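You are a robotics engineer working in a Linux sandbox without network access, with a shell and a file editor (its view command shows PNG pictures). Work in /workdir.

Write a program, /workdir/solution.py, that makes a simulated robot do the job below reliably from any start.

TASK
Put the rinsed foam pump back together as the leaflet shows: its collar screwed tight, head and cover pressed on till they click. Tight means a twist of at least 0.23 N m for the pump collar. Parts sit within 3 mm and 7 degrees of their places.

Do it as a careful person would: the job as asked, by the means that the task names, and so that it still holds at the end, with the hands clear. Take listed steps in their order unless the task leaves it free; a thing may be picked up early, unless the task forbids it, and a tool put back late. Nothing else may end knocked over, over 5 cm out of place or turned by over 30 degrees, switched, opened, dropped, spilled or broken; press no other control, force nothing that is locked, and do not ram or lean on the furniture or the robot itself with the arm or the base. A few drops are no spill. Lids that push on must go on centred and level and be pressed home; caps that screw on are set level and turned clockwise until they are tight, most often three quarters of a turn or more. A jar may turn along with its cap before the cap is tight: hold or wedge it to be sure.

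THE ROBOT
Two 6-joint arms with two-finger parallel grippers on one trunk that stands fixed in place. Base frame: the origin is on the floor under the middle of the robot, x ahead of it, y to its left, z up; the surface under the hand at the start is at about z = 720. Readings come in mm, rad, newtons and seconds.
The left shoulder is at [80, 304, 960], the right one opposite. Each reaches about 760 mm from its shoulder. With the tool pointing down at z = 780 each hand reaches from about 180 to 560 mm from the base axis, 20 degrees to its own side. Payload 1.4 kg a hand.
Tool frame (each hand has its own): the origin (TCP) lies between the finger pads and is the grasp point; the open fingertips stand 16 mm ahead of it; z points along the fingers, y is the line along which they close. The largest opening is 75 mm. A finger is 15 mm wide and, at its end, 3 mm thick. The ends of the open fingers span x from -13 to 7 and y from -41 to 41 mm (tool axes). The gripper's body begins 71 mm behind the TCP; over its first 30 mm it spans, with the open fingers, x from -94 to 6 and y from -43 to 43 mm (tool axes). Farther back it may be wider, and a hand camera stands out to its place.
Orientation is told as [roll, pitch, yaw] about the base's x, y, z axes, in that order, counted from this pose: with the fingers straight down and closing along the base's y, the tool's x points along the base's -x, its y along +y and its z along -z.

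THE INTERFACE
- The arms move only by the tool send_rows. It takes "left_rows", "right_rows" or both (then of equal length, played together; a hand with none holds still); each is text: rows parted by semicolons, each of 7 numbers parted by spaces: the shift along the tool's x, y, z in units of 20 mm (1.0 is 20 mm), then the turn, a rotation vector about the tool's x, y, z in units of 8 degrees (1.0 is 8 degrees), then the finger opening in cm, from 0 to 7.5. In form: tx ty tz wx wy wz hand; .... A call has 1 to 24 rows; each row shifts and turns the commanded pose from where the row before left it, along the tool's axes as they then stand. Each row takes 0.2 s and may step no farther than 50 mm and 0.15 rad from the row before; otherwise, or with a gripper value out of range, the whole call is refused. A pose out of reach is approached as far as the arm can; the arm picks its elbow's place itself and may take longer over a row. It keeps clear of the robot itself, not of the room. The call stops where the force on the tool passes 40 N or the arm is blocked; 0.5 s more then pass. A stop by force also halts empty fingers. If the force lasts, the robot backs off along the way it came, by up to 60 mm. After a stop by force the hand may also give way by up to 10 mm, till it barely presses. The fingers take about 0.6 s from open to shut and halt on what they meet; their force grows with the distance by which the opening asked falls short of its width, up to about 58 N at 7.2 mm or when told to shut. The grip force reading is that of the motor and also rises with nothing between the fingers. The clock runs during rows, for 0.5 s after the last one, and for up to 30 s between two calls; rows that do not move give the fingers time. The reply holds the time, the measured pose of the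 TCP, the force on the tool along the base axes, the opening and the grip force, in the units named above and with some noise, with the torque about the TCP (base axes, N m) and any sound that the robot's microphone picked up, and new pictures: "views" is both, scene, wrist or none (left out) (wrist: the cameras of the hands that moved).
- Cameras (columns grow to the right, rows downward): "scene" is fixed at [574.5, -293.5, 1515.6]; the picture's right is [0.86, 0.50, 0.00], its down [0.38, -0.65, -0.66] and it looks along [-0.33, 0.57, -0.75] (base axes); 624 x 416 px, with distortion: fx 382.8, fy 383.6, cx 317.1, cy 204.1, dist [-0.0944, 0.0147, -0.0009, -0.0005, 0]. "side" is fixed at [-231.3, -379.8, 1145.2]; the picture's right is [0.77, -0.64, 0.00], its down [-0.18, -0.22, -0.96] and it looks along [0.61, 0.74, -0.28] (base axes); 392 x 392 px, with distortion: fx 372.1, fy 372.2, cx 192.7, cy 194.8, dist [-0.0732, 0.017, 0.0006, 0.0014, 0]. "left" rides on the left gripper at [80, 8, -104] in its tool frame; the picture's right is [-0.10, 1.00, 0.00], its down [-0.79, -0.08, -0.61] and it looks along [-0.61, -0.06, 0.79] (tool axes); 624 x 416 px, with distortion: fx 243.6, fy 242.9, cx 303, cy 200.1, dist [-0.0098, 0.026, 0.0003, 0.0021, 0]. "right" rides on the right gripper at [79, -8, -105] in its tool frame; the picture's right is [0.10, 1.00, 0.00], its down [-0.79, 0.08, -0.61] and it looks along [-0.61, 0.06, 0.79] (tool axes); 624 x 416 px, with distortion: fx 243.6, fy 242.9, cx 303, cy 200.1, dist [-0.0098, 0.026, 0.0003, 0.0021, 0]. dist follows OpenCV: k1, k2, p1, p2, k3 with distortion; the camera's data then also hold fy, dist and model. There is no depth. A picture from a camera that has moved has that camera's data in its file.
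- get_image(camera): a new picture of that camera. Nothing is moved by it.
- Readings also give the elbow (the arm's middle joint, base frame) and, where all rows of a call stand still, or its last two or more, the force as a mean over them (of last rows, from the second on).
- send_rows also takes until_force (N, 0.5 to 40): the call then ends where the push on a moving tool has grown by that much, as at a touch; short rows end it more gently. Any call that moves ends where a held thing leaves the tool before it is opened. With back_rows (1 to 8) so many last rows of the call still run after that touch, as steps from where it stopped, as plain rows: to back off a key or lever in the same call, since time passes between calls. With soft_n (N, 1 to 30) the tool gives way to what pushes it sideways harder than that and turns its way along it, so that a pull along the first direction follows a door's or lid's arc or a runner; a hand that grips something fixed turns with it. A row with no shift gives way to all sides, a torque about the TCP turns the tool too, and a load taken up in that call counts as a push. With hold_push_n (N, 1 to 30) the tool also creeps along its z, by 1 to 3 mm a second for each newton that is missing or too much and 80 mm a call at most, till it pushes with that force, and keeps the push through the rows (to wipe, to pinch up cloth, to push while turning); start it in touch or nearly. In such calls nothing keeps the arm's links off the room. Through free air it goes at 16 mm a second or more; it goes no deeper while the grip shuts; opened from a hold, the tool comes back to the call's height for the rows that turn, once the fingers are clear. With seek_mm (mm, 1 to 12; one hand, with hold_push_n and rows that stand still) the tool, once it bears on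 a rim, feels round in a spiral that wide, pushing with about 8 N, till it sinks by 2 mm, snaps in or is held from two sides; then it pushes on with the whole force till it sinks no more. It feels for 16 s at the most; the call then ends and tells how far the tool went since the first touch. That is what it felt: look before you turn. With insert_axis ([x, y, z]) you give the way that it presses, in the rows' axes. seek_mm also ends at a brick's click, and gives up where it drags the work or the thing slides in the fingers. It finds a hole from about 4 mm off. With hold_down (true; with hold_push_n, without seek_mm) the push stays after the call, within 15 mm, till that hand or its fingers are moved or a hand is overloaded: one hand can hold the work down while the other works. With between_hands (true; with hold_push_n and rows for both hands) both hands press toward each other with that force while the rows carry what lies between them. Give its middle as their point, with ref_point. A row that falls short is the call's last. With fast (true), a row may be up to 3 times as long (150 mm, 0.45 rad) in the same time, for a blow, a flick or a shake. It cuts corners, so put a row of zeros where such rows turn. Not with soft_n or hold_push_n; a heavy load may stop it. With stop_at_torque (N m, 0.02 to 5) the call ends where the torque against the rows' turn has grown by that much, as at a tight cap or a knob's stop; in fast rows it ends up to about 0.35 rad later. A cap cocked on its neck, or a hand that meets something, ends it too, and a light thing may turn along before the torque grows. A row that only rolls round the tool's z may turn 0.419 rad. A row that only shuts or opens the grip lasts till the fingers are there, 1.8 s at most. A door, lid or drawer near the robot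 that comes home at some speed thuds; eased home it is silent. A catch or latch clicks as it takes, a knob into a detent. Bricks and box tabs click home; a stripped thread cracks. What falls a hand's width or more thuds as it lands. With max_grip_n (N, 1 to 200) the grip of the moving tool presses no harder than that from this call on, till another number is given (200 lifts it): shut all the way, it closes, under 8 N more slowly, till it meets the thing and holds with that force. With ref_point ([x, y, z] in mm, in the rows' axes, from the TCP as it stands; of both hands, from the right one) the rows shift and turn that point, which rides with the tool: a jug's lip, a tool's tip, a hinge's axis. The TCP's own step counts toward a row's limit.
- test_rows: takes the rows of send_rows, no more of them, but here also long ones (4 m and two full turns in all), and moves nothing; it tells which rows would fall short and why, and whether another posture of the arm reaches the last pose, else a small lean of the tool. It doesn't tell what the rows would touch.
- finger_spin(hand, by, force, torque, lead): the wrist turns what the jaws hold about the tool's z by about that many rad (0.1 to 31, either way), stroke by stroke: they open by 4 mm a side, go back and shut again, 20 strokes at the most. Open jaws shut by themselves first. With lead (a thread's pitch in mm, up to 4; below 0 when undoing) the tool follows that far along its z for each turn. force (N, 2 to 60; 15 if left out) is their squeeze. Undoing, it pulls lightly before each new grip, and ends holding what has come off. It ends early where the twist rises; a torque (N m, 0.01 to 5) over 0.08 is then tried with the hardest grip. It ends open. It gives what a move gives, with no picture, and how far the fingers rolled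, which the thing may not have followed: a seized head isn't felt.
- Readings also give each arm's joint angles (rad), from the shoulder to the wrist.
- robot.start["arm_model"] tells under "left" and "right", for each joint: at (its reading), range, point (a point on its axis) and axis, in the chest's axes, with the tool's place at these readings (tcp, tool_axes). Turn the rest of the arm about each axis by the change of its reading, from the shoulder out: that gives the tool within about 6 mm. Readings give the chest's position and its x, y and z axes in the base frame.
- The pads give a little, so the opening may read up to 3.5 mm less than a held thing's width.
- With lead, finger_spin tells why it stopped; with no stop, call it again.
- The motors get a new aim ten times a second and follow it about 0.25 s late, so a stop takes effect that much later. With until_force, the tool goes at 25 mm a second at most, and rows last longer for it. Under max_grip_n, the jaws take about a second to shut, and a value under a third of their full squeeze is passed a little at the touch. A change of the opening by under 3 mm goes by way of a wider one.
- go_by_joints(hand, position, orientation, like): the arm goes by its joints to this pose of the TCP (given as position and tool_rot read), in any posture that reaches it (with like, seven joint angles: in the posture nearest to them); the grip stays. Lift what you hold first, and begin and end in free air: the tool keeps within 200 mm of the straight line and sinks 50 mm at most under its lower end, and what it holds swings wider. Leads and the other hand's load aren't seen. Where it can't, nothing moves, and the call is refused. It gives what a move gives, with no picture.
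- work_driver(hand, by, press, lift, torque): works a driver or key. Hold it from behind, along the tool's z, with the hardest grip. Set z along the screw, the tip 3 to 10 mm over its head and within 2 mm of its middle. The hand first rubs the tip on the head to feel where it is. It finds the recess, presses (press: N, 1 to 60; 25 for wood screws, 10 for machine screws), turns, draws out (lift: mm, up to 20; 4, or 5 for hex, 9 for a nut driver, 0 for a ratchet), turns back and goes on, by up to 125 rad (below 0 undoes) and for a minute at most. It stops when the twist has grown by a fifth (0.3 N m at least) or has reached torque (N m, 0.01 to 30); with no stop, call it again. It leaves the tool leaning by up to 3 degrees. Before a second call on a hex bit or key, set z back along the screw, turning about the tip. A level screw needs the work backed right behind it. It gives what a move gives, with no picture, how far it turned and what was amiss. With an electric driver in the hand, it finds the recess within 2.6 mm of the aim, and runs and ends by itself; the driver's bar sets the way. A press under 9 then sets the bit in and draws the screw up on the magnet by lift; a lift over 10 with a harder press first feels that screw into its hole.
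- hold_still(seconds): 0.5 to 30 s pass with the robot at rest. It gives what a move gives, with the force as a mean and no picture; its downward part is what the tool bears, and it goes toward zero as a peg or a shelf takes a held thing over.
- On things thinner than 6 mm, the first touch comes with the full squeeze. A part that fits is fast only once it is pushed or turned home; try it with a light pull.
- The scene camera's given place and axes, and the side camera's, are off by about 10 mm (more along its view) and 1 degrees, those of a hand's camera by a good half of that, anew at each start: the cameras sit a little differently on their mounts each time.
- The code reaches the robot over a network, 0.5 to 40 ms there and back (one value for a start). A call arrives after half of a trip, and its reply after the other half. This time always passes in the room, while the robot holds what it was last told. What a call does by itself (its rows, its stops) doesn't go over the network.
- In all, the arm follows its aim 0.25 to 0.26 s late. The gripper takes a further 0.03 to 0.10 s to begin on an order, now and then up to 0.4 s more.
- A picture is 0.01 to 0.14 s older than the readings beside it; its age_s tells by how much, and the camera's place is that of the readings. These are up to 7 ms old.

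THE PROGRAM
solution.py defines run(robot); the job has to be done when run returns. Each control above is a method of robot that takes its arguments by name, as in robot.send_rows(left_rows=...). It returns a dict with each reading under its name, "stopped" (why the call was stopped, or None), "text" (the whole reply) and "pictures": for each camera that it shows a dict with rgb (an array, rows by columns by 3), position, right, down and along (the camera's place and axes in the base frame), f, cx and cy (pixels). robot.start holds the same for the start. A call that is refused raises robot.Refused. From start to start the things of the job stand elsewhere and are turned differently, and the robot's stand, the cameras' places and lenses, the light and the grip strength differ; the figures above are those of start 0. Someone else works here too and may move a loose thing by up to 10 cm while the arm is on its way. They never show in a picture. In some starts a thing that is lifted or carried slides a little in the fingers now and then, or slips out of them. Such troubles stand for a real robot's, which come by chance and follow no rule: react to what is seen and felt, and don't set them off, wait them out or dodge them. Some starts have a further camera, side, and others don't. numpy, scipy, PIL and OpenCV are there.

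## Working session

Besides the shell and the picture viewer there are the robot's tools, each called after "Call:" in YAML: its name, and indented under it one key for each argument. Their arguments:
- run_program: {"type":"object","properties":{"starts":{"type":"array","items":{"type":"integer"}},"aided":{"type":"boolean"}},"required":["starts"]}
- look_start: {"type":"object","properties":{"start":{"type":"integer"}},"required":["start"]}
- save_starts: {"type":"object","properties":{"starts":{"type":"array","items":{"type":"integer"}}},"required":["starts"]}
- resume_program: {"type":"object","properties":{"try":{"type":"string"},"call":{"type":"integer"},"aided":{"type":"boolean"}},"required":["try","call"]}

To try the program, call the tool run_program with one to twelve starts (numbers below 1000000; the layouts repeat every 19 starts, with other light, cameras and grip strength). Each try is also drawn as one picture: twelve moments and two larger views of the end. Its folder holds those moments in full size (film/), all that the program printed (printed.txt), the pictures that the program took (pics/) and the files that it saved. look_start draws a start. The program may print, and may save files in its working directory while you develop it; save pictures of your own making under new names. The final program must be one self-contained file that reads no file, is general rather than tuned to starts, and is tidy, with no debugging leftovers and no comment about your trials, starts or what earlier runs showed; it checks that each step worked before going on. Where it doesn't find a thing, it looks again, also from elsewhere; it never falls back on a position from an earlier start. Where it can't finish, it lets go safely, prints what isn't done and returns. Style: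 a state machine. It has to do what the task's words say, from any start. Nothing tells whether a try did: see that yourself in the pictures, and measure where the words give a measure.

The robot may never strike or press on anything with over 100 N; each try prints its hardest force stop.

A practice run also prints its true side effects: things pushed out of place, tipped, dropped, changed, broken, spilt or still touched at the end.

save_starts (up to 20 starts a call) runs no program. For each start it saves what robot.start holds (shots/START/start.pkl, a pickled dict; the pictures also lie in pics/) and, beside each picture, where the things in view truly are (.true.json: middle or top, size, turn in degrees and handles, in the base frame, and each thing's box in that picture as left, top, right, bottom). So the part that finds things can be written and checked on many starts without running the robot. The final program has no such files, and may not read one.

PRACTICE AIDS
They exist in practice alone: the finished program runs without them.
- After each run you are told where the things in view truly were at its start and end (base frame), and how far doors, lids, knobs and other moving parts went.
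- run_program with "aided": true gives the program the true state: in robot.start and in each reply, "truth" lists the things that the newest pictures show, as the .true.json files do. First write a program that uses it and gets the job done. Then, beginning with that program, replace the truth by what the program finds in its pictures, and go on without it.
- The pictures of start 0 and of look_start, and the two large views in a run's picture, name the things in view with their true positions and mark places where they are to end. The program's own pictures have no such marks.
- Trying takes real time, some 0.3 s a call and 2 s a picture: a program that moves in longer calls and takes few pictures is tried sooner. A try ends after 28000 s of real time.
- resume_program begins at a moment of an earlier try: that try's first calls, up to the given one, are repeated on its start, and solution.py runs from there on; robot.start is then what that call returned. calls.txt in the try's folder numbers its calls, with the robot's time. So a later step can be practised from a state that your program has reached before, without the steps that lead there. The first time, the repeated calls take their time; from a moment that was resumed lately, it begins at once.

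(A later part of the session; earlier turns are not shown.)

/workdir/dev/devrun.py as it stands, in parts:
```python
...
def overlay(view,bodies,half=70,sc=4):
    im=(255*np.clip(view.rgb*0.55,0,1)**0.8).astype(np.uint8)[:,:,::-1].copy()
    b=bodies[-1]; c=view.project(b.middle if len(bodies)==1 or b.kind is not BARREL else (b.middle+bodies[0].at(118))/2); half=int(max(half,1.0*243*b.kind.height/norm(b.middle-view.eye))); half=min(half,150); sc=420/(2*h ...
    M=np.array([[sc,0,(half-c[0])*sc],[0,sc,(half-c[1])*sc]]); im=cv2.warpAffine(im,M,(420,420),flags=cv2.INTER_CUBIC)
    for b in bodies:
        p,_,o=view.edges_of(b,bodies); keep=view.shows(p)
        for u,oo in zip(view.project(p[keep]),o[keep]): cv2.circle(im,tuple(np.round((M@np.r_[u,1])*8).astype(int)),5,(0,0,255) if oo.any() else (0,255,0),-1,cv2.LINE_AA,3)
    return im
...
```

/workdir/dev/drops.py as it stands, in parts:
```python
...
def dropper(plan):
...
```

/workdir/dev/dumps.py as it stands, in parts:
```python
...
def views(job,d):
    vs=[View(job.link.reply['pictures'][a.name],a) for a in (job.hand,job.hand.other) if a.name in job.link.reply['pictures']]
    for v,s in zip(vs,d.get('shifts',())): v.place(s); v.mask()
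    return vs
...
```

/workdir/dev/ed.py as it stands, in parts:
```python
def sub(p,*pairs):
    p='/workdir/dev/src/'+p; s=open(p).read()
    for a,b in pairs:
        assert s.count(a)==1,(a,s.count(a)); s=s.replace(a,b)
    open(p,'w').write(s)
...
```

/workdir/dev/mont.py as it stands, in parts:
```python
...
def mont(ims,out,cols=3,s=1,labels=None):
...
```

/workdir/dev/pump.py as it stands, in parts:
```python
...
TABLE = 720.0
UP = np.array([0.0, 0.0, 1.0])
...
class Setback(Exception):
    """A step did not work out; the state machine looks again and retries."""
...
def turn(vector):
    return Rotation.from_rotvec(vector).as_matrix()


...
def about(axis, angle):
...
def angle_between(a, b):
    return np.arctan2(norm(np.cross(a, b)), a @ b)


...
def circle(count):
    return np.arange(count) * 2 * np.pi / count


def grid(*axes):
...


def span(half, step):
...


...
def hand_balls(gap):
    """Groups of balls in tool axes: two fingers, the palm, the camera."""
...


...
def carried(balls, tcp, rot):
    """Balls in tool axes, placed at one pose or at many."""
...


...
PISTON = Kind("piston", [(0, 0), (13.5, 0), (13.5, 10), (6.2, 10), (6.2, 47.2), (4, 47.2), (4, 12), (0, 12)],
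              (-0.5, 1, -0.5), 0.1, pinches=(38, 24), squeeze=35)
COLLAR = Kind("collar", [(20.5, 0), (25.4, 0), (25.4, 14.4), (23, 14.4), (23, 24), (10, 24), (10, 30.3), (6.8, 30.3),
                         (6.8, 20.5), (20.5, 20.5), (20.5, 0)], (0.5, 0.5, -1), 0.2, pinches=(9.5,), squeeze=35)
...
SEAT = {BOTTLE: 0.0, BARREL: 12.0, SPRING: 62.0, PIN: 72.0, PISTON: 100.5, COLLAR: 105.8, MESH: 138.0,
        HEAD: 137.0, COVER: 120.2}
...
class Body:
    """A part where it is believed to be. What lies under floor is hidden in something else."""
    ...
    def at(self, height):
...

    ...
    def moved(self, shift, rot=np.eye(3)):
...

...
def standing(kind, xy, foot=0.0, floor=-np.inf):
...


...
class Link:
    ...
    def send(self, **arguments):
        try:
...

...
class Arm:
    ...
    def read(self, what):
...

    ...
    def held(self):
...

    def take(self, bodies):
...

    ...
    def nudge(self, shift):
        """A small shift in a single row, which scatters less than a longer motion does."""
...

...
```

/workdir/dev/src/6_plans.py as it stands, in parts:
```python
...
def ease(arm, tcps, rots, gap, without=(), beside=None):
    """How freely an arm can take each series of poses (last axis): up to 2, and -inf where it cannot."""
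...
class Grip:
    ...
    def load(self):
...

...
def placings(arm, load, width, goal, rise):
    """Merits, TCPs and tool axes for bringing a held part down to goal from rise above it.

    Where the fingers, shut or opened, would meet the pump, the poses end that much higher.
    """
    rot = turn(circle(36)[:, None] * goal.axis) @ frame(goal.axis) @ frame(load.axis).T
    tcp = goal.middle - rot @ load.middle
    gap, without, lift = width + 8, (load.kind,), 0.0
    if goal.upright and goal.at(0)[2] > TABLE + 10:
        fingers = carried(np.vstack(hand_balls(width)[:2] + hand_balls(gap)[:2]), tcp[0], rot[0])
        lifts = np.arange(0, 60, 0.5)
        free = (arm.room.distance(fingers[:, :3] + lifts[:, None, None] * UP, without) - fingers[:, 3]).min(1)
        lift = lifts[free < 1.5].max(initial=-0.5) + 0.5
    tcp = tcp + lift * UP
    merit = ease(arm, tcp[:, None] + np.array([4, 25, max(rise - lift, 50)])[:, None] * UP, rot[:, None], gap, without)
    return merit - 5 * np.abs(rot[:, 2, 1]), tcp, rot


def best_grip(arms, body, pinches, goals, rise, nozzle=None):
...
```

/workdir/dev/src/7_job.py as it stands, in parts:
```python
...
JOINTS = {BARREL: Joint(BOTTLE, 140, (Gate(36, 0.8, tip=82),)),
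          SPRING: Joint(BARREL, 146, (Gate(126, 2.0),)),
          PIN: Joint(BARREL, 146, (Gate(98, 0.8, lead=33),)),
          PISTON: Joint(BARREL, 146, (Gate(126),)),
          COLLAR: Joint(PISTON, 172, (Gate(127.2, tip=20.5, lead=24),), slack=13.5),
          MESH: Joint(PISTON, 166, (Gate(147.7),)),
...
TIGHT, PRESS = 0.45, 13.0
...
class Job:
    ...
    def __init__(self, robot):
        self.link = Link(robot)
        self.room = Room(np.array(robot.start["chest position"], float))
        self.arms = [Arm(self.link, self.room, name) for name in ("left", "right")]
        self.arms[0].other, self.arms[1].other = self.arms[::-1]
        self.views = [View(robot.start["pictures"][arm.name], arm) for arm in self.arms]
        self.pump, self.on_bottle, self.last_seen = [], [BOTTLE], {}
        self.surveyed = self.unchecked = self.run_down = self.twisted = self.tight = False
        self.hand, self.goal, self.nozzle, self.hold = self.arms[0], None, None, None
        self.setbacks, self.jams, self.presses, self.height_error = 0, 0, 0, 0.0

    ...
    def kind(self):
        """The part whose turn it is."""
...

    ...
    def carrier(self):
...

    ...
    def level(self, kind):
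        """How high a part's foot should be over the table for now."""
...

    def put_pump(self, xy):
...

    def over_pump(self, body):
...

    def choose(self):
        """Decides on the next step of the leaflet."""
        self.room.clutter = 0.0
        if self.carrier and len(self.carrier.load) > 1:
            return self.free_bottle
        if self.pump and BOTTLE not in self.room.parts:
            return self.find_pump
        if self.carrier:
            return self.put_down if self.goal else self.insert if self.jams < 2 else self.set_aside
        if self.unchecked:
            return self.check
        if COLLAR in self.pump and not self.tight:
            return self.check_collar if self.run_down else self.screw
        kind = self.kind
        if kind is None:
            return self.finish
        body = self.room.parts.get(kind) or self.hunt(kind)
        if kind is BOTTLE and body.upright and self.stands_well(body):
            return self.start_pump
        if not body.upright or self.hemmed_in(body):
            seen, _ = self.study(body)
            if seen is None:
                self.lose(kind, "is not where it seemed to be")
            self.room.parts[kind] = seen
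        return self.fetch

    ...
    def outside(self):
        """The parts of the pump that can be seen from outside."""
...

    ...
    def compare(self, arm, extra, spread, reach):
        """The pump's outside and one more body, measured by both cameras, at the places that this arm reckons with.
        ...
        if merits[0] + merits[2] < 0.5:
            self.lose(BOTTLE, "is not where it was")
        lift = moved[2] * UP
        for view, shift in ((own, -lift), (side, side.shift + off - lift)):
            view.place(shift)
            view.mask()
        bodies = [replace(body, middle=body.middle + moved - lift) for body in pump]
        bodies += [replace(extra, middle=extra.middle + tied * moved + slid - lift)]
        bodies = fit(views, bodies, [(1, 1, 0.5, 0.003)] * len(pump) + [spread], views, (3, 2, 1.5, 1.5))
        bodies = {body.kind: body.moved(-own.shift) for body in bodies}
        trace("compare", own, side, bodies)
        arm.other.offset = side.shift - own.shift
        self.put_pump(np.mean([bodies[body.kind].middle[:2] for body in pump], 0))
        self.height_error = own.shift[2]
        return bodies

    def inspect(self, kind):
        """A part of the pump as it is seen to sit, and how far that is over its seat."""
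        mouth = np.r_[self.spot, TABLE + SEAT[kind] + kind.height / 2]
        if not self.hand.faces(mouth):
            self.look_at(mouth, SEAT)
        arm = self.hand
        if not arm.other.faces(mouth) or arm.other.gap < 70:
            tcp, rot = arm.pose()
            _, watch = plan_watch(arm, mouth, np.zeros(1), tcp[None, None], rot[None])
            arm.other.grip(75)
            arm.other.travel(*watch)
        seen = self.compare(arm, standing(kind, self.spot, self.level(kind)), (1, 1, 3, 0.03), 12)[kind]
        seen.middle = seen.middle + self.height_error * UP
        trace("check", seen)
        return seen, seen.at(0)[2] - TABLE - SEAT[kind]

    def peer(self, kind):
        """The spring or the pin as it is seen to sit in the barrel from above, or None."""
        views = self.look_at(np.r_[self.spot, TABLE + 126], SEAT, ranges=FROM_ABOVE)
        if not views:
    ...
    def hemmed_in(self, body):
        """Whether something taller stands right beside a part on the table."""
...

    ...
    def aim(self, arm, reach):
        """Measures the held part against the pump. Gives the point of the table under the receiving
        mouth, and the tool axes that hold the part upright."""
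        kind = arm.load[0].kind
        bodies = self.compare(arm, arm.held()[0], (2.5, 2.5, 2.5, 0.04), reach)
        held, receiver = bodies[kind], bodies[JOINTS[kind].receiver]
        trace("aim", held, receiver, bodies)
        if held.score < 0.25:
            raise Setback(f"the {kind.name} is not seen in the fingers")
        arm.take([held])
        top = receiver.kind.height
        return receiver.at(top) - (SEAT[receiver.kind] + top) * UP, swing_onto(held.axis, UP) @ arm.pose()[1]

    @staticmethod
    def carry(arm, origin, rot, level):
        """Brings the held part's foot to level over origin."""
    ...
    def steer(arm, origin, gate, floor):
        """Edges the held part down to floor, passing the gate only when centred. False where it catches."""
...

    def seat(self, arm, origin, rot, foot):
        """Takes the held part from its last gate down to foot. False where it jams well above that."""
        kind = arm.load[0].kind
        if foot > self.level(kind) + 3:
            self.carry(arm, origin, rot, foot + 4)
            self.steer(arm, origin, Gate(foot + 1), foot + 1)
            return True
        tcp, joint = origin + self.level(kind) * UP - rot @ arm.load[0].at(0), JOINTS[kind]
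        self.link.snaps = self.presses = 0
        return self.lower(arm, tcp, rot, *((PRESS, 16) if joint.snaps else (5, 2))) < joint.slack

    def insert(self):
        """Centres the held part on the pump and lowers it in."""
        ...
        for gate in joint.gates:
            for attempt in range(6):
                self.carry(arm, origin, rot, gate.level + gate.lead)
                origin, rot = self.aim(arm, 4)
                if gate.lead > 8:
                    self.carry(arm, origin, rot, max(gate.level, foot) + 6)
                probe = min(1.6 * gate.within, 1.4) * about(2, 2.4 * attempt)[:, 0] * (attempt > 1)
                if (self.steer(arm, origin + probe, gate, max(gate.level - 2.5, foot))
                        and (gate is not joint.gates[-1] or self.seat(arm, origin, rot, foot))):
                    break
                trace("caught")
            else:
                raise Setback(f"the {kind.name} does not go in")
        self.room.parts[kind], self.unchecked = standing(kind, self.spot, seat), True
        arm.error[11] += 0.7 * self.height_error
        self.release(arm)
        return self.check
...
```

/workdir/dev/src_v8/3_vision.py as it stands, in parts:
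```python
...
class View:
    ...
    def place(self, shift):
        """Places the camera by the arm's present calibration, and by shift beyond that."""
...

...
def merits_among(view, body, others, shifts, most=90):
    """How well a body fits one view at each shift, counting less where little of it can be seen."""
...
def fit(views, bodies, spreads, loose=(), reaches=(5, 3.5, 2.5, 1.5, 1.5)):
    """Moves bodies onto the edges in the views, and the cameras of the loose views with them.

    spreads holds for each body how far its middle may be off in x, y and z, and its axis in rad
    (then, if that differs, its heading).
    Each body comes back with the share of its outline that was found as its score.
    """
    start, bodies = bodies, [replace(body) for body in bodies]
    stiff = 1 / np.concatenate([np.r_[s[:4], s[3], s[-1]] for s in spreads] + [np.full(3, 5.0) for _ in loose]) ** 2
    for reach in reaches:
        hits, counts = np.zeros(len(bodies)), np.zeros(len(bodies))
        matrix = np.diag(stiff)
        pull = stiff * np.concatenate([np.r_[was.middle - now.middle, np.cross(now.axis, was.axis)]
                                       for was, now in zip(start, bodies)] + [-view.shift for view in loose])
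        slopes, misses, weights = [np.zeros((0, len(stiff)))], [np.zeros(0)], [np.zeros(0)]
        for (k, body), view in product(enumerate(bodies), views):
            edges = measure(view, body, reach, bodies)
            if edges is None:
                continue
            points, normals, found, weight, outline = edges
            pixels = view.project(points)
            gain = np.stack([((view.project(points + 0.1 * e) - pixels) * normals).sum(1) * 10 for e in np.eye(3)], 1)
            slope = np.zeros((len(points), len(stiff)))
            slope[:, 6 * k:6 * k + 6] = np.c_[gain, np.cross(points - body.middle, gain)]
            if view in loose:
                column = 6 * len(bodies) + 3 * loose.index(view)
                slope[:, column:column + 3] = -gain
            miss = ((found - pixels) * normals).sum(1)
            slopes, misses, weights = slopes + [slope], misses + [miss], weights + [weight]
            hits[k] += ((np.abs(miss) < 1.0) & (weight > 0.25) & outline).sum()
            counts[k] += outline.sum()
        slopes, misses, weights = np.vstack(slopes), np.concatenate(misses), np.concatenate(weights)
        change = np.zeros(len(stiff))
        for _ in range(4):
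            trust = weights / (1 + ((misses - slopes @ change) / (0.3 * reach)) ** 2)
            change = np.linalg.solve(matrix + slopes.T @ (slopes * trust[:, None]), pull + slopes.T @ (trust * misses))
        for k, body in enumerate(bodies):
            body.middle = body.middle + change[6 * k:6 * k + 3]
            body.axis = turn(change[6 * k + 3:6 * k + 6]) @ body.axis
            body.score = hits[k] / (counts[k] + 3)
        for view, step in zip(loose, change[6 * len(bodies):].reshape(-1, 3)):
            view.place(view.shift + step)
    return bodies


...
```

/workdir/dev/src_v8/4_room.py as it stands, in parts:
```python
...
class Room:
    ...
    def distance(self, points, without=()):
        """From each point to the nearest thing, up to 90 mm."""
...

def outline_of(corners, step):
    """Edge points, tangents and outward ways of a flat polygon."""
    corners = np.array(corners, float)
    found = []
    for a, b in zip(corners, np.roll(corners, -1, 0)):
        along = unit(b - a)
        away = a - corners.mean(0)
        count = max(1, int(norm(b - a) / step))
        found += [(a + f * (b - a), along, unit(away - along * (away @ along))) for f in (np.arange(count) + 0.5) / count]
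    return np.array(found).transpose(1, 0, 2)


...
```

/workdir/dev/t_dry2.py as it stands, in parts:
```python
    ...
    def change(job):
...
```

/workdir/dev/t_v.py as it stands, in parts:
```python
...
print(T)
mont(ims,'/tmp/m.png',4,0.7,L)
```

```bash
cd /workdir/dev; cat drops.py; cat > e1.py <<'E'
from ed import *
sub('3_vision.py',
('''    """Moves bodies onto the edges in the views, and the cameras of the loose views with them.

    spreads holds for each body how far its middle may be off in x, y and z, and its axis in rad
    (then, if that differs, its heading).
    Each body comes back with the share of its outline that was found as its score.
    """
    start, bodies = bodies, [replace(body) for body in bodies]
    stiff = 1 / np.concatenate([np.r_[s[:4], s[3], s[-1]] for s in spreads] + [np.full(3, 5.0) for _ in loose]) ** 2
''','''    """Moves bodies onto the edges in the views. The loose views' cameras shift too, and tilt about the last body.

    spreads holds for each body how far its middle may be off in x, y and z, and its axis in rad
    (then, if that differs, its heading).
    Each body comes back with the share of its outline that was found as its score.
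    """
    start, bodies = bodies, [replace(body) for body in bodies]
    pivot, tilts = start[-1].middle, np.zeros((len(loose), 3))
    stiff = 1 / np.concatenate([np.r_[s[:4], s[3], s[-1]] for s in spreads] + [(5, 5, 5, 0.03, 0.03, 1e-4)] * len(loose)) ** 2
'''),
('''        pull = stiff * np.concatenate([np.r_[was.middle - now.middle, np.cross(now.axis, was.axis)]
                                       for was, now in zip(start, bodies)] + [-view.shift for view in loose])
''','''        pull = stiff * np.concatenate(
            [np.r_[was.middle - now.middle, np.cross(now.axis, was.axis)] for was, now in zip(start, bodies)]
            + [-np.r_[view.shift, tilt] for view, tilt in zip(loose, tilts)])
'''),
('''                column = 6 * len(bodies) + 3 * loose.index(view)
                slope[:, column:column + 3] = -gain
''','''                column = 6 * (len(bodies) + loose.index(view))
                slope[:, column:column + 6] = -np.c_[gain, np.cross(points - pivot, gain)]
'''),
('''        for view, step in zip(loose, change[6 * len(bodies):].reshape(-1, 3)):
            view.place(view.shift + step)
''','''        for view, tilt, step in zip(loose, tilts, change[6 * len(bodies):].reshape(-1, 6)):
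            tilt += step[3:]
            view.place(view.shift + step[:3])
            view.eye, view.axes = pivot + turn(tilt) @ (view.eye - pivot), turn(tilt) @ view.axes
'''))
sub('4_room.py',('''def outline_of(''','''def search_askew(views, seated, pump):
    """The likeliest way in which a part leans in or on the pump's mouth, given how it should sit."""
    shifts, found = grid(span(7.5, 2.5), span(7.5, 2.5), span(6, 2)), []
    for slope, heading, high in grid((0.2, 0.4, 0.6, 0.8), circle(12), (6, 20)):
        axis = about(2, heading) @ about(1, slope) @ UP
        body = Body(seated.kind, seated.at(high) + axis * seated.kind.height / 2, axis)
        merits = sum(merits_among(view, body, pump, shifts) for view in views)
        found.append(replace(body, middle=body.middle + shifts[merits.argmax()], score=merits.max()))
    return max(found, key=lambda body: body.score)


def outline_of('''))
sub('6_plans.py',('''    gap, without, lift = width + 8, (load.kind,), 0.0
    if goal.upright and goal.at(0)[2] > TABLE + 10:
        fingers = carried(np.vstack(hand_balls(width)[:2] + hand_balls(gap)[:2]), tcp[0], rot[0])
        lifts = np.arange(0, 60, 0.5)
        free = (arm.room.distance(fingers[:, :3] + lifts[:, None, None] * UP, without) - fingers[:, 3]).min(1)
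        lift = lifts[free < 1.5].max(initial=-0.5) + 0.5
    tcp = tcp + lift * UP
    merit = ease(arm, tcp[:, None] + np.array([4, 25, max(rise - lift, 50)])[:, None] * UP, rot[:, None], gap, without)
    return merit - 5 * np.abs(rot[:, 2, 1]), tcp, rot
''','''    gap, without, lift = width + 8, (load.kind,), 0.0
    fingers = carried(np.vstack(hand_balls(width)[:2] + hand_balls(gap)[:2]), tcp, rot)
    if goal.upright and goal.at(0)[2] > TABLE + 10:
        lifts = np.arange(0, 60, 0.5)
        free = (arm.room.distance(fingers[0, :, :3] + lifts[:, None, None] * UP, without) - fingers[0, :, 3]).min(1)
        lift = lifts[free < 1.5].max(initial=-0.5) + 0.5
    fall = np.clip(TABLE - 3.5 - (fingers[..., 2] - fingers[..., 3]).min(1), 0, 12)
    tcp = tcp + (lift + fall[:, None]) * UP
    merit = ease(arm, tcp[:, None] + np.array([4, 25, max(rise - lift, 50)])[:, None] * UP, rot[:, None], gap, without)
    return merit - 5 * np.abs(rot[:, 2, 1]) - 2 * fall, tcp, rot
'''),("Where the fingers, shut or opened, would meet the pump, the poses end that much higher.","Where the fingers, shut or opened, would meet the pump or the table, the poses end that much higher."))
sub('7_job.py',
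("[spread], views, (3, 2, 1.5, 1.5))","[spread], views, (3.5, 3, 2, 1.5, 1.5))"),
("        self.height_error = own.shift[2]\n","        self.height_error, self.sights = own.shift[2], views\n"),
("self.hand, self.goal, self.nozzle, self.hold = self.arms[0], None, None, None","self.hand, self.goal, self.nozzle, self.hold, self.sights = self.arms[0], None, None, None, []"),
('''        seen = self.compare(arm, standing(kind, self.spot, self.level(kind)), (1, 1, 3, 0.03), 12)[kind]
''','''        seen = self.compare(arm, standing(kind, self.spot, self.level(kind)), (1, 1, 3, 0.03), 12)[kind]
        if seen.score < 0.55 and not kind.clear:
            shift = self.sights[0].shift
            pump = [body.moved(shift) for body in self.outside() if body.kind is not kind]
            leaning = search_askew(self.sights, standing(kind, self.spot, self.level(kind)).moved(shift), pump)
            leaning = self.compare(arm, leaning.moved(-shift), (2, 2, 3, 0.15), 6)[kind]
            seen = leaning if leaning.score > max(seen.score + 0.15, 0.5) else seen
'''),
("        if not body.upright or self.hemmed_in(body):","        if (not body.upright or self.hemmed_in(body)) and not self.over_pump(body):"),
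('''        arm.take([held])
        top =''','''        arm.take([held])
        if receiver.score < 0.2 and receiver.kind is self.pump[-1] and len(self.pump) > 1 and reach > 6:
            self.pump.pop()
            self.unchecked = True
            raise Setback(f"the {receiver.kind.name} is no longer seated")
        top ='''),
("self.put_down if self.goal else self.insert if self.jams < 2 else self.set_aside","self.put_down if self.goal else self.insert if self.jams < 2 and self.carrier.load[0].kind is self.kind else self.set_aside"),
('''    def seat(self, arm, origin, rot, foot):''','''    def seat(self, arm, origin, rot, foot, slack):'''),
('''"""Takes the held part from its last gate down to foot. False where it jams well above that."""''','''"""Takes the held part from its last gate down to foot. False where it jams over slack mm above that."""'''),
('''        tcp, joint = origin + self.level(kind) * UP - rot @ arm.load[0].at(0), JOINTS[kind]
''','''        tcp = origin + self.level(kind) * UP - rot @ arm.load[0].at(0)
'''),
("*((PRESS, 16) if joint.snaps else (5, 2))) < joint.slack","*((PRESS, 16) if JOINTS[kind].snaps else (5, 2))) < slack"),
("self.seat(arm, origin, rot, foot))):","self.seat(arm, origin, rot, foot, joint.slack + 1.5 * attempt))):"),
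(",), slack=13.5),",",), slack=7.5),"),
)
E
python3 e1.py; sh build.sh; grep -h "CHECK [0-9-]" ../runs/04[345]*/log.txt | awk '{k=$1; sub(/.*cmp_/,"",k); for(i=1;i<=NF;i++) if($i=="T") e=i; if(!e) e=NF+1; s=$(e-1); sub(/^.../,"",s); print k,s; e=0}' | sort | awk '{a[$1]=a[$1]" "$2} END{for(k in a) print k,a[k]}'; grep -h "cmp_.*foot" ../runs/04[0-5]*/log.txt | grep "cmp_head\|cmp_collar\|cmp_spring" | awk '{k=$1; sub(/.*cmp_/,"",k); r=(k=="head")?"mes":(k=="collar")?"pis":"bar"; for(i=1;i<=NF;i++) if(index($i,r"0")==1) print k,substr($i,4)}' | sort | awk '{if(n[$1]++<30) a[$1]=a[$1]" "$2} END{for(k in a) print k,a[k]}'
```

```text
"""Dev only: lets held things fall, the way a slip does."""
import os,re,devrun; from devrun import *
def dropper(plan):
    def hook(job):
        m=re.search(r'start(\d+)',os.getcwd()); s=int(m[1]) if m else 0
        todo=list(plan.get(s,'').split()); rng=np.random.default_rng(s); rb=job.link.robot; send=rb.send_rows; print('DROPS',s,todo)
        def send_rows(**kw):
            arm=job.carrier; key=arm and arm.name+'_rows'
            name=arm and ('pump' if len(arm.load)>1 else arm.load[0].kind.name)
            if name in todo and key in kw and len(kw)==1:
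                rows=kw[key].split(';')
                if len(rows)>4 and (rng.random()<0.45 or G.get('skipped')):
                    todo.remove(name); G['skipped']=False; n=rng.integers(2,len(rows)+1); gap=arm.gap
                    send(**{key:';'.join(rows[:n])}); send(**{key:'0 0 0 0 0 0 %.2f'%min(7.5,gap/10+0.9)}); send(**{key:';'.join(['0 0 0 0 0 0 %.2f'%min(7.5,gap/10+0.9)]*3)})
                    r=send(**{key:'0 0 0 0 0 0 0'}); print('DROPPED',name,'row',n,'of',len(rows),'at',np.round(r[arm.name+'_position']),'gap',r[arm.name+'_finger_gap']); return r
                G['skipped']=len(rows)>4
            return send(**kw)
        rb.send_rows=send_rows
        if 'shift' in todo:
            ins=job.insert
            def insert():
                if 'shift' in todo and job.kind is PISTON:
                    todo.remove('shift'); xy=max((job.spot+70*about(2,a)[:2,0] for a in circle(12)),key=lambda p:spot_merit(job.room,BOTTLE,p[None])[0]+0*p[0]); print('SHIFTED',job.spot,xy); job.put_pump(xy)
                return ins()
            job.insert=insert
    return hook
barrel  0.85 0.86 0.88 0.88 0.90 0.90 0.91 0.91 0.92 0.92 0.92 0.93 0.94 0.95 0.95 0.95 0.97 0.97 0.97
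piston  0.74 0.74 0.76 0.77 0.78 0.79 0.80 0.80 0.81 0.81 0.81 0.82 0.82 0.87 0.87 0.89 0.89 0.89 0.90
mesh  0.57 0.59 0.61 0.63 0.66 0.66 0.68 0.69 0.69 0.69 0.71 0.75 0.76 0.79 0.80 0.83 0.89 0.91
head  0.63 0.65 0.65 0.66 0.66 0.67 0.68 0.68 0.68 0.69 0.69 0.70 0.71 0.72 0.73 0.74 0.76 0.80 0.82
cover  0.39 0.70 0.74 0.78 0.78 0.78 0.80 0.80 0.83 0.84 0.84 0.87 0.87 0.89 0.89 0.89 0.90 0.95
collar  0.44 0.80 0.83 0.85 0.85 0.86 0.87 0.87 0.87 0.87 0.88 0.88 0.88 0.89 0.89 0.89 0.89 0.89 0.90 0.90 0.90 0.90 0.91 0.91 0.91 0.91 0.91 0.92 0.92 0.92 0.92 0.93 0.93 0.93 0.93 0.93 0.93 0.93 0.93 0.94 0.94 0.94 0.94 0.94 0.94 0.94 0.95 0.95 0.95 0.95 0.96 0.96 0.97 0.97 0.97
spring  0.76 0.77 0.80 0.80 0.81 0.82 0.82 0.83 0.83 0.84 0.84 0.84 0.84 0.84 0.84 0.85 0.85 0.85 0.85 0.85 0.85 0.85 0.85 0.85 0.85 0.86 0.86 0.86 0.86 0.86
head  0.50 0.53 0.53 0.55 0.57 0.58 0.59 0.59 0.60 0.60 0.61 0.62 0.63 0.63 0.63 0.64 0.64 0.64 0.65 0.65 0.65 0.65 0.66 0.67 0.67 0.67 0.67 0.68 0.69 0.69
collar  0.00 0.00 0.00 0.04 0.05 0.05 0.05 0.05 0.07 0.09 0.11 0.12 0.12 0.12 0.26 0.43 0.50 0.53 0.54 0.56 0.58 0.58 0.58 0.59 0.60 0.60 0.61 0.61 0.62 0.62
```

```bash
cd /workdir/dev; cat > e1.py <<'E'
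from dumps import *; import devrun,time
ims=[];labels=[]
def tr(what,*a):
    if what=='compare':
        own,side,bodies=a; bs=[b.moved(own.shift) for b in bodies.values()]; ims.extend([devrun.overlay(own,bs),devrun.overlay(side,bs)]); labels.extend([d['name']]*2)
        print('   ',[(k.name,round(float(b.score),2)) for k,b in bodies.items()])
pump.trace=tr
for run,k,kind in (('045_start74',31,COLLAR),('045_start74',34,PISTON),('045_start74',41,PISTON),('045_start74',26,COLLAR)):
    job,d=load(run,k); job.hand.load=[]; job.pump=list(SEAT)[:list(SEAT).index(kind)]; job.put_pump(job.spot)
    for a in job.arms: a.faces=lambda p:True
    t=time.time(); s,h=job.inspect(kind); print(run,k,s.middle,np.degrees(angle_between(s.axis,UP)),s.score,h,job.spot,d['T'].get(kind.name),d['T']['bottle']['centre'],time.time()-t)
mont(ims,'/tmp/m.png',4,1,labels)
E
python3 e1.py
```

```text
    [('bottle', 0.8), ('barrel', 0.0), ('piston', 0.51), ('collar', 0.54)]
    [('bottle', 0.77), ('barrel', 0.71), ('piston', 0.69), ('collar', 0.94)]
045_start74 31 [252.  172.1 858.9] 12.759664675868917 0.935064935064935 18.316185093517404 [252.1 171.6] {'name': 'pump collar', 'centre': [260.0, 168.0, 859.0], 'size': [51.0, 51.0, 30.0], 'yaw': 35.0, 'tilt': 12, 'foot_top_z': [837.0, 881.0]} [260.0, 167.0, 779.0] 6.550759315490723
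    [('bottle', 0.85), ('barrel', 0.8), ('piston', 0.12)]
    [('bottle', 0.84), ('barrel', 0.83), ('piston', 0.58)]
045_start74 34 [256.9 176.3 862.3] 30.095458321004685 0.5838509316770186 21.374156685919047 [249.4 171. ] {'name': 'pump piston', 'centre': [267.0, 171.0, 862.0], 'size': [27.0, 27.0, 47.0], 'yaw': 124.0, 'tilt': 28, 'foot_top_z': [835.0, 890.0]} [260.0, 167.0, 779.0] 4.680836200714111
    [('bottle', 0.83), ('barrel', 0.74), ('piston', 0.2)]
    [('bottle', 0.83), ('barrel', 0.82), ('piston', 0.55)]
045_start74 41 [257.6 176.  851. ] 34.02837799591516 0.5545454545454546 10.921077080510031 [248.3 172. ] {'name': 'pump piston', 'centre': [268.0, 171.0, 851.0], 'size': [27.0, 27.0, 47.0], 'yaw': 124.0, 'tilt': 36, 'foot_top_z': [823.0, 880.0]} [259.0, 166.0, 779.0] 4.343321084976196
    [('bottle', 0.92), ('barrel', 0.0), ('piston', 0.91), ('collar', 0.0)]
    [('bottle', 0.9), ('barrel', 0.89), ('piston', 0.88), ('collar', 0.05)]
045_start74 26 [252.3 170.3 848. ] 0.2759555280213673 0.0 7.065014950293701 [251.7 170.4] {'name': 'pump collar', 'centre': [383.0, 180.0, 735.0], 'size': [51.0, 51.0, 30.0], 'yaw': 96.0, 'tilt': 0, 'foot_top_z': [720.0, 750.0]} [260.0, 167.0, 779.0] 5.885110855102539
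```

View /tmp/m.png

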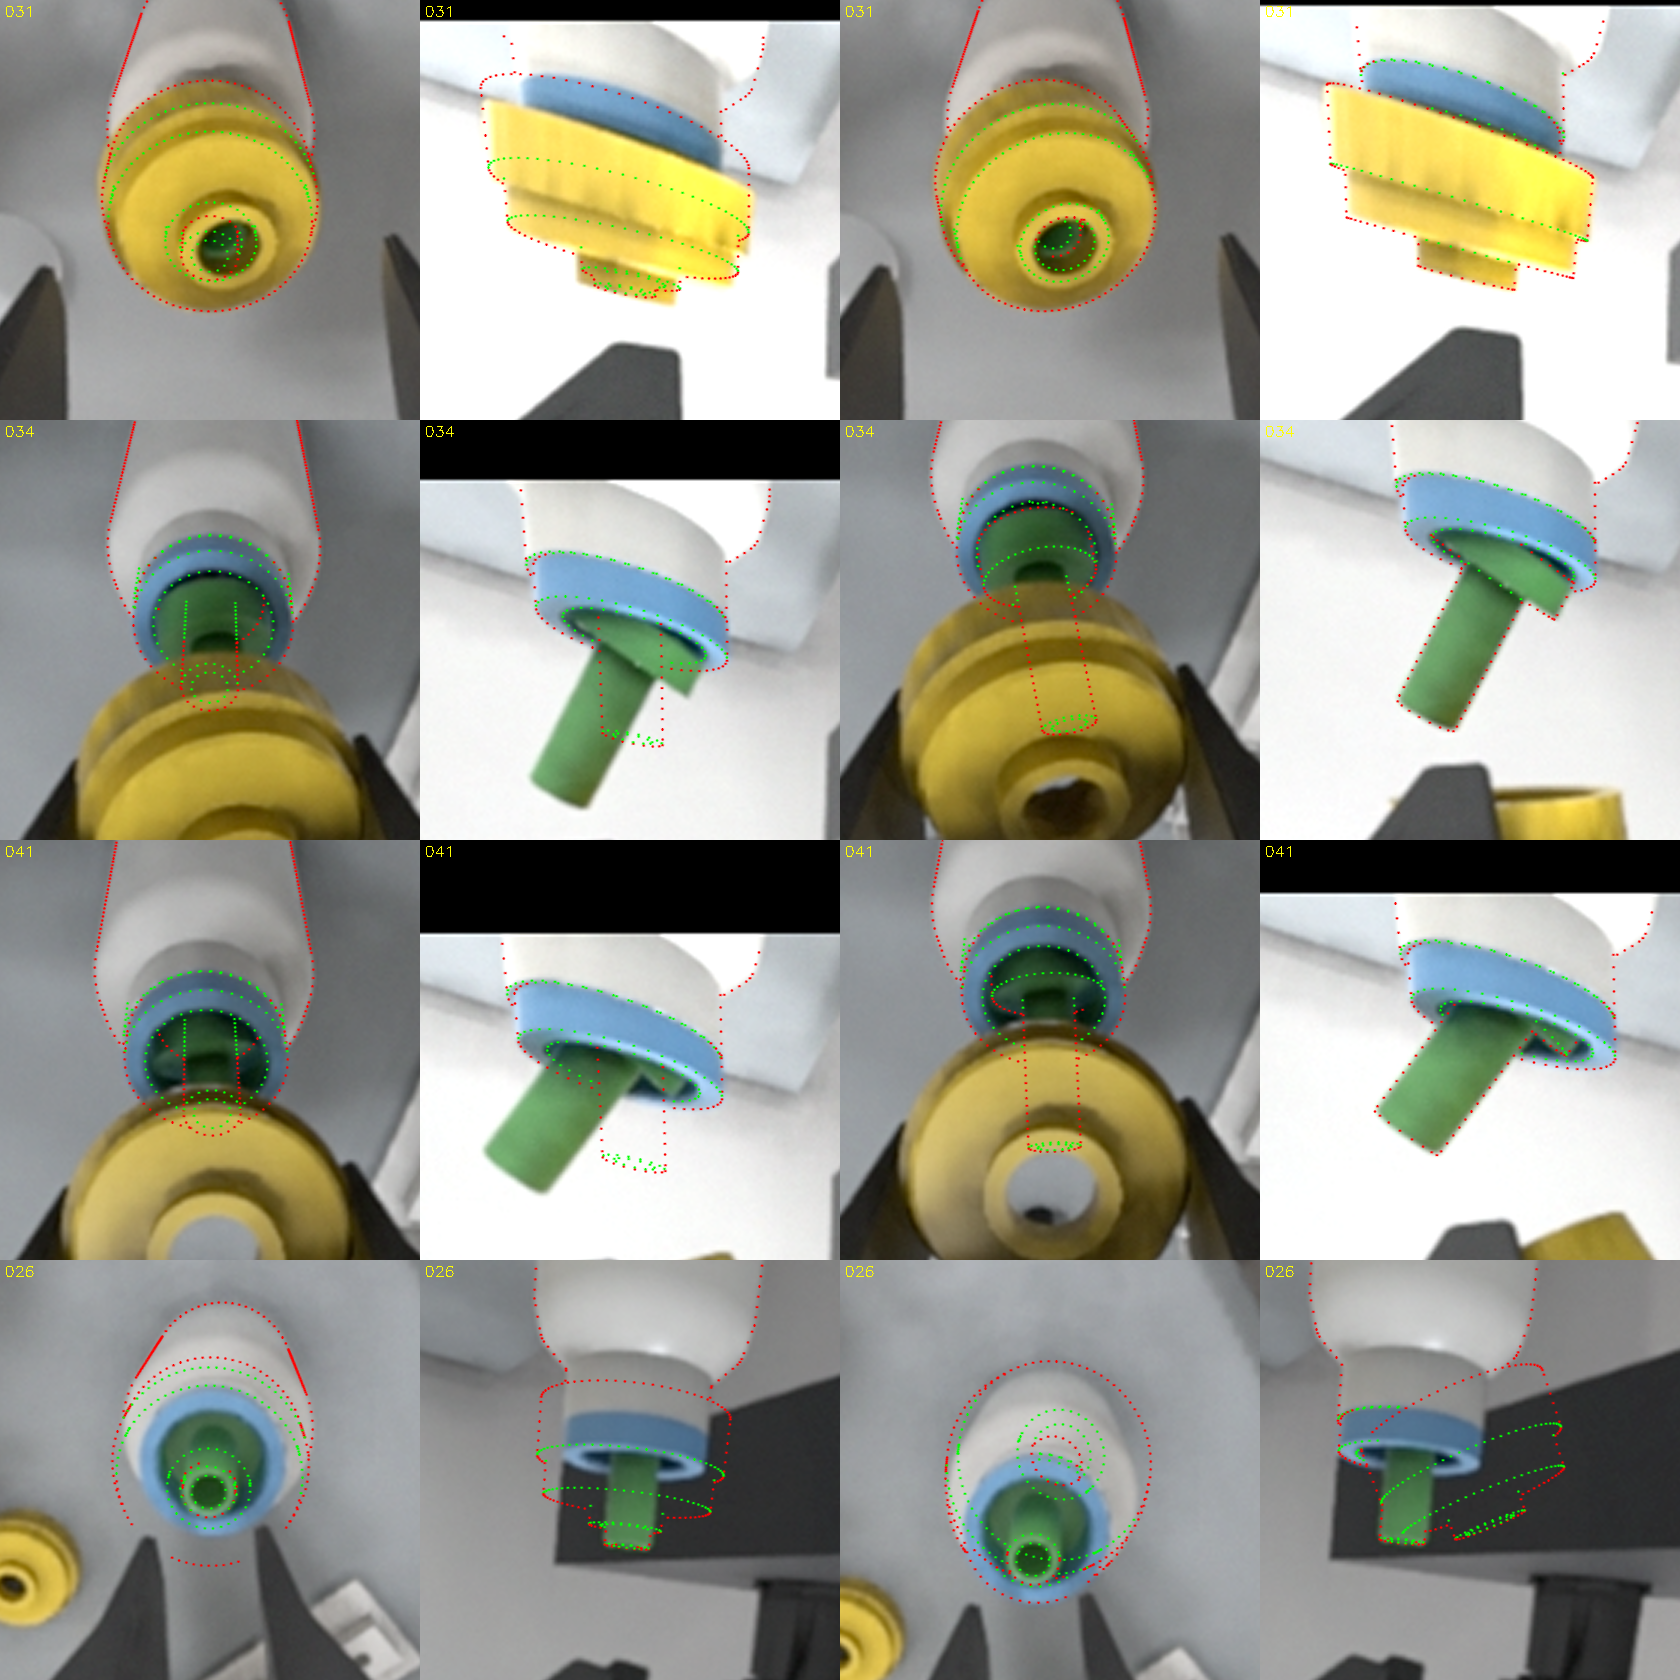

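```bash
cd /workdir/dev; cat > e1.py <<'E'
from ed import *
sub('7_job.py',("if seen.score < 0.55 and not kind.clear:","if seen.score < 0.65 and not kind.clear:"))
s=open('drops.py').read()
s=s.replace("        if 'shift' in todo:","""        steer=job.steer
        def steer2(arm,origin,gate,floor):
            key='askew-'+arm.load[0].kind.name
            if key in todo:
                todo.remove(key); off={'piston':3,'collar':3,'mesh':1.5,'head':2.5,'barrel':2,'cover':3,'pin':2,'spring':4}[key[6:]]
                arm.nudge(np.r_[(origin-arm.held()[0].at(0))[:2]+off*about(2,s)[:2,0],-1]); gap=arm.gap; k=arm.name+'_rows'
                send(**{k:'0 0 0 0 0 0 %.2f'%min(7.5,gap/10+1.4)}); send(**{k:';'.join(['0 0 0 0 0 0 %.2f'%min(7.5,gap/10+1.4)]*3)})
                job.link.reply=send(**{k:'0 0 0 0 0 0 %.2f'%min(7.5,gap/10+1.4)}); arm.held_gap=200; arm.opening=arm.gap; print('LET FALL',key)
                raise Setback('left the fingers (forced)')
            return steer(arm,origin,gate,floor)
        job.steer=steer2
        if 'shift' in todo:""")
open('drops.py','w').write(s)
E
python3 e1.py; sh build.sh; cat > ../solution.py <<'E'
import sys; sys.path.insert(0,'/workdir/dev')
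import devrun,drops
PLAN={76:'askew-piston askew-mesh',77:'askew-collar askew-head',78:'askew-piston askew-collar askew-cover',41:'mesh',39:'shift',45:'pump'}
def run(robot): devrun.run(robot,20,drops.dropper(PLAN))
E
python3 t_dry.py 3
```

```text
3 bot:l p111 o22 a0 l0.1 m1.9 SHIFT | at[250. 120.] | at[330.  90.] | N OK calls 341 t30
```

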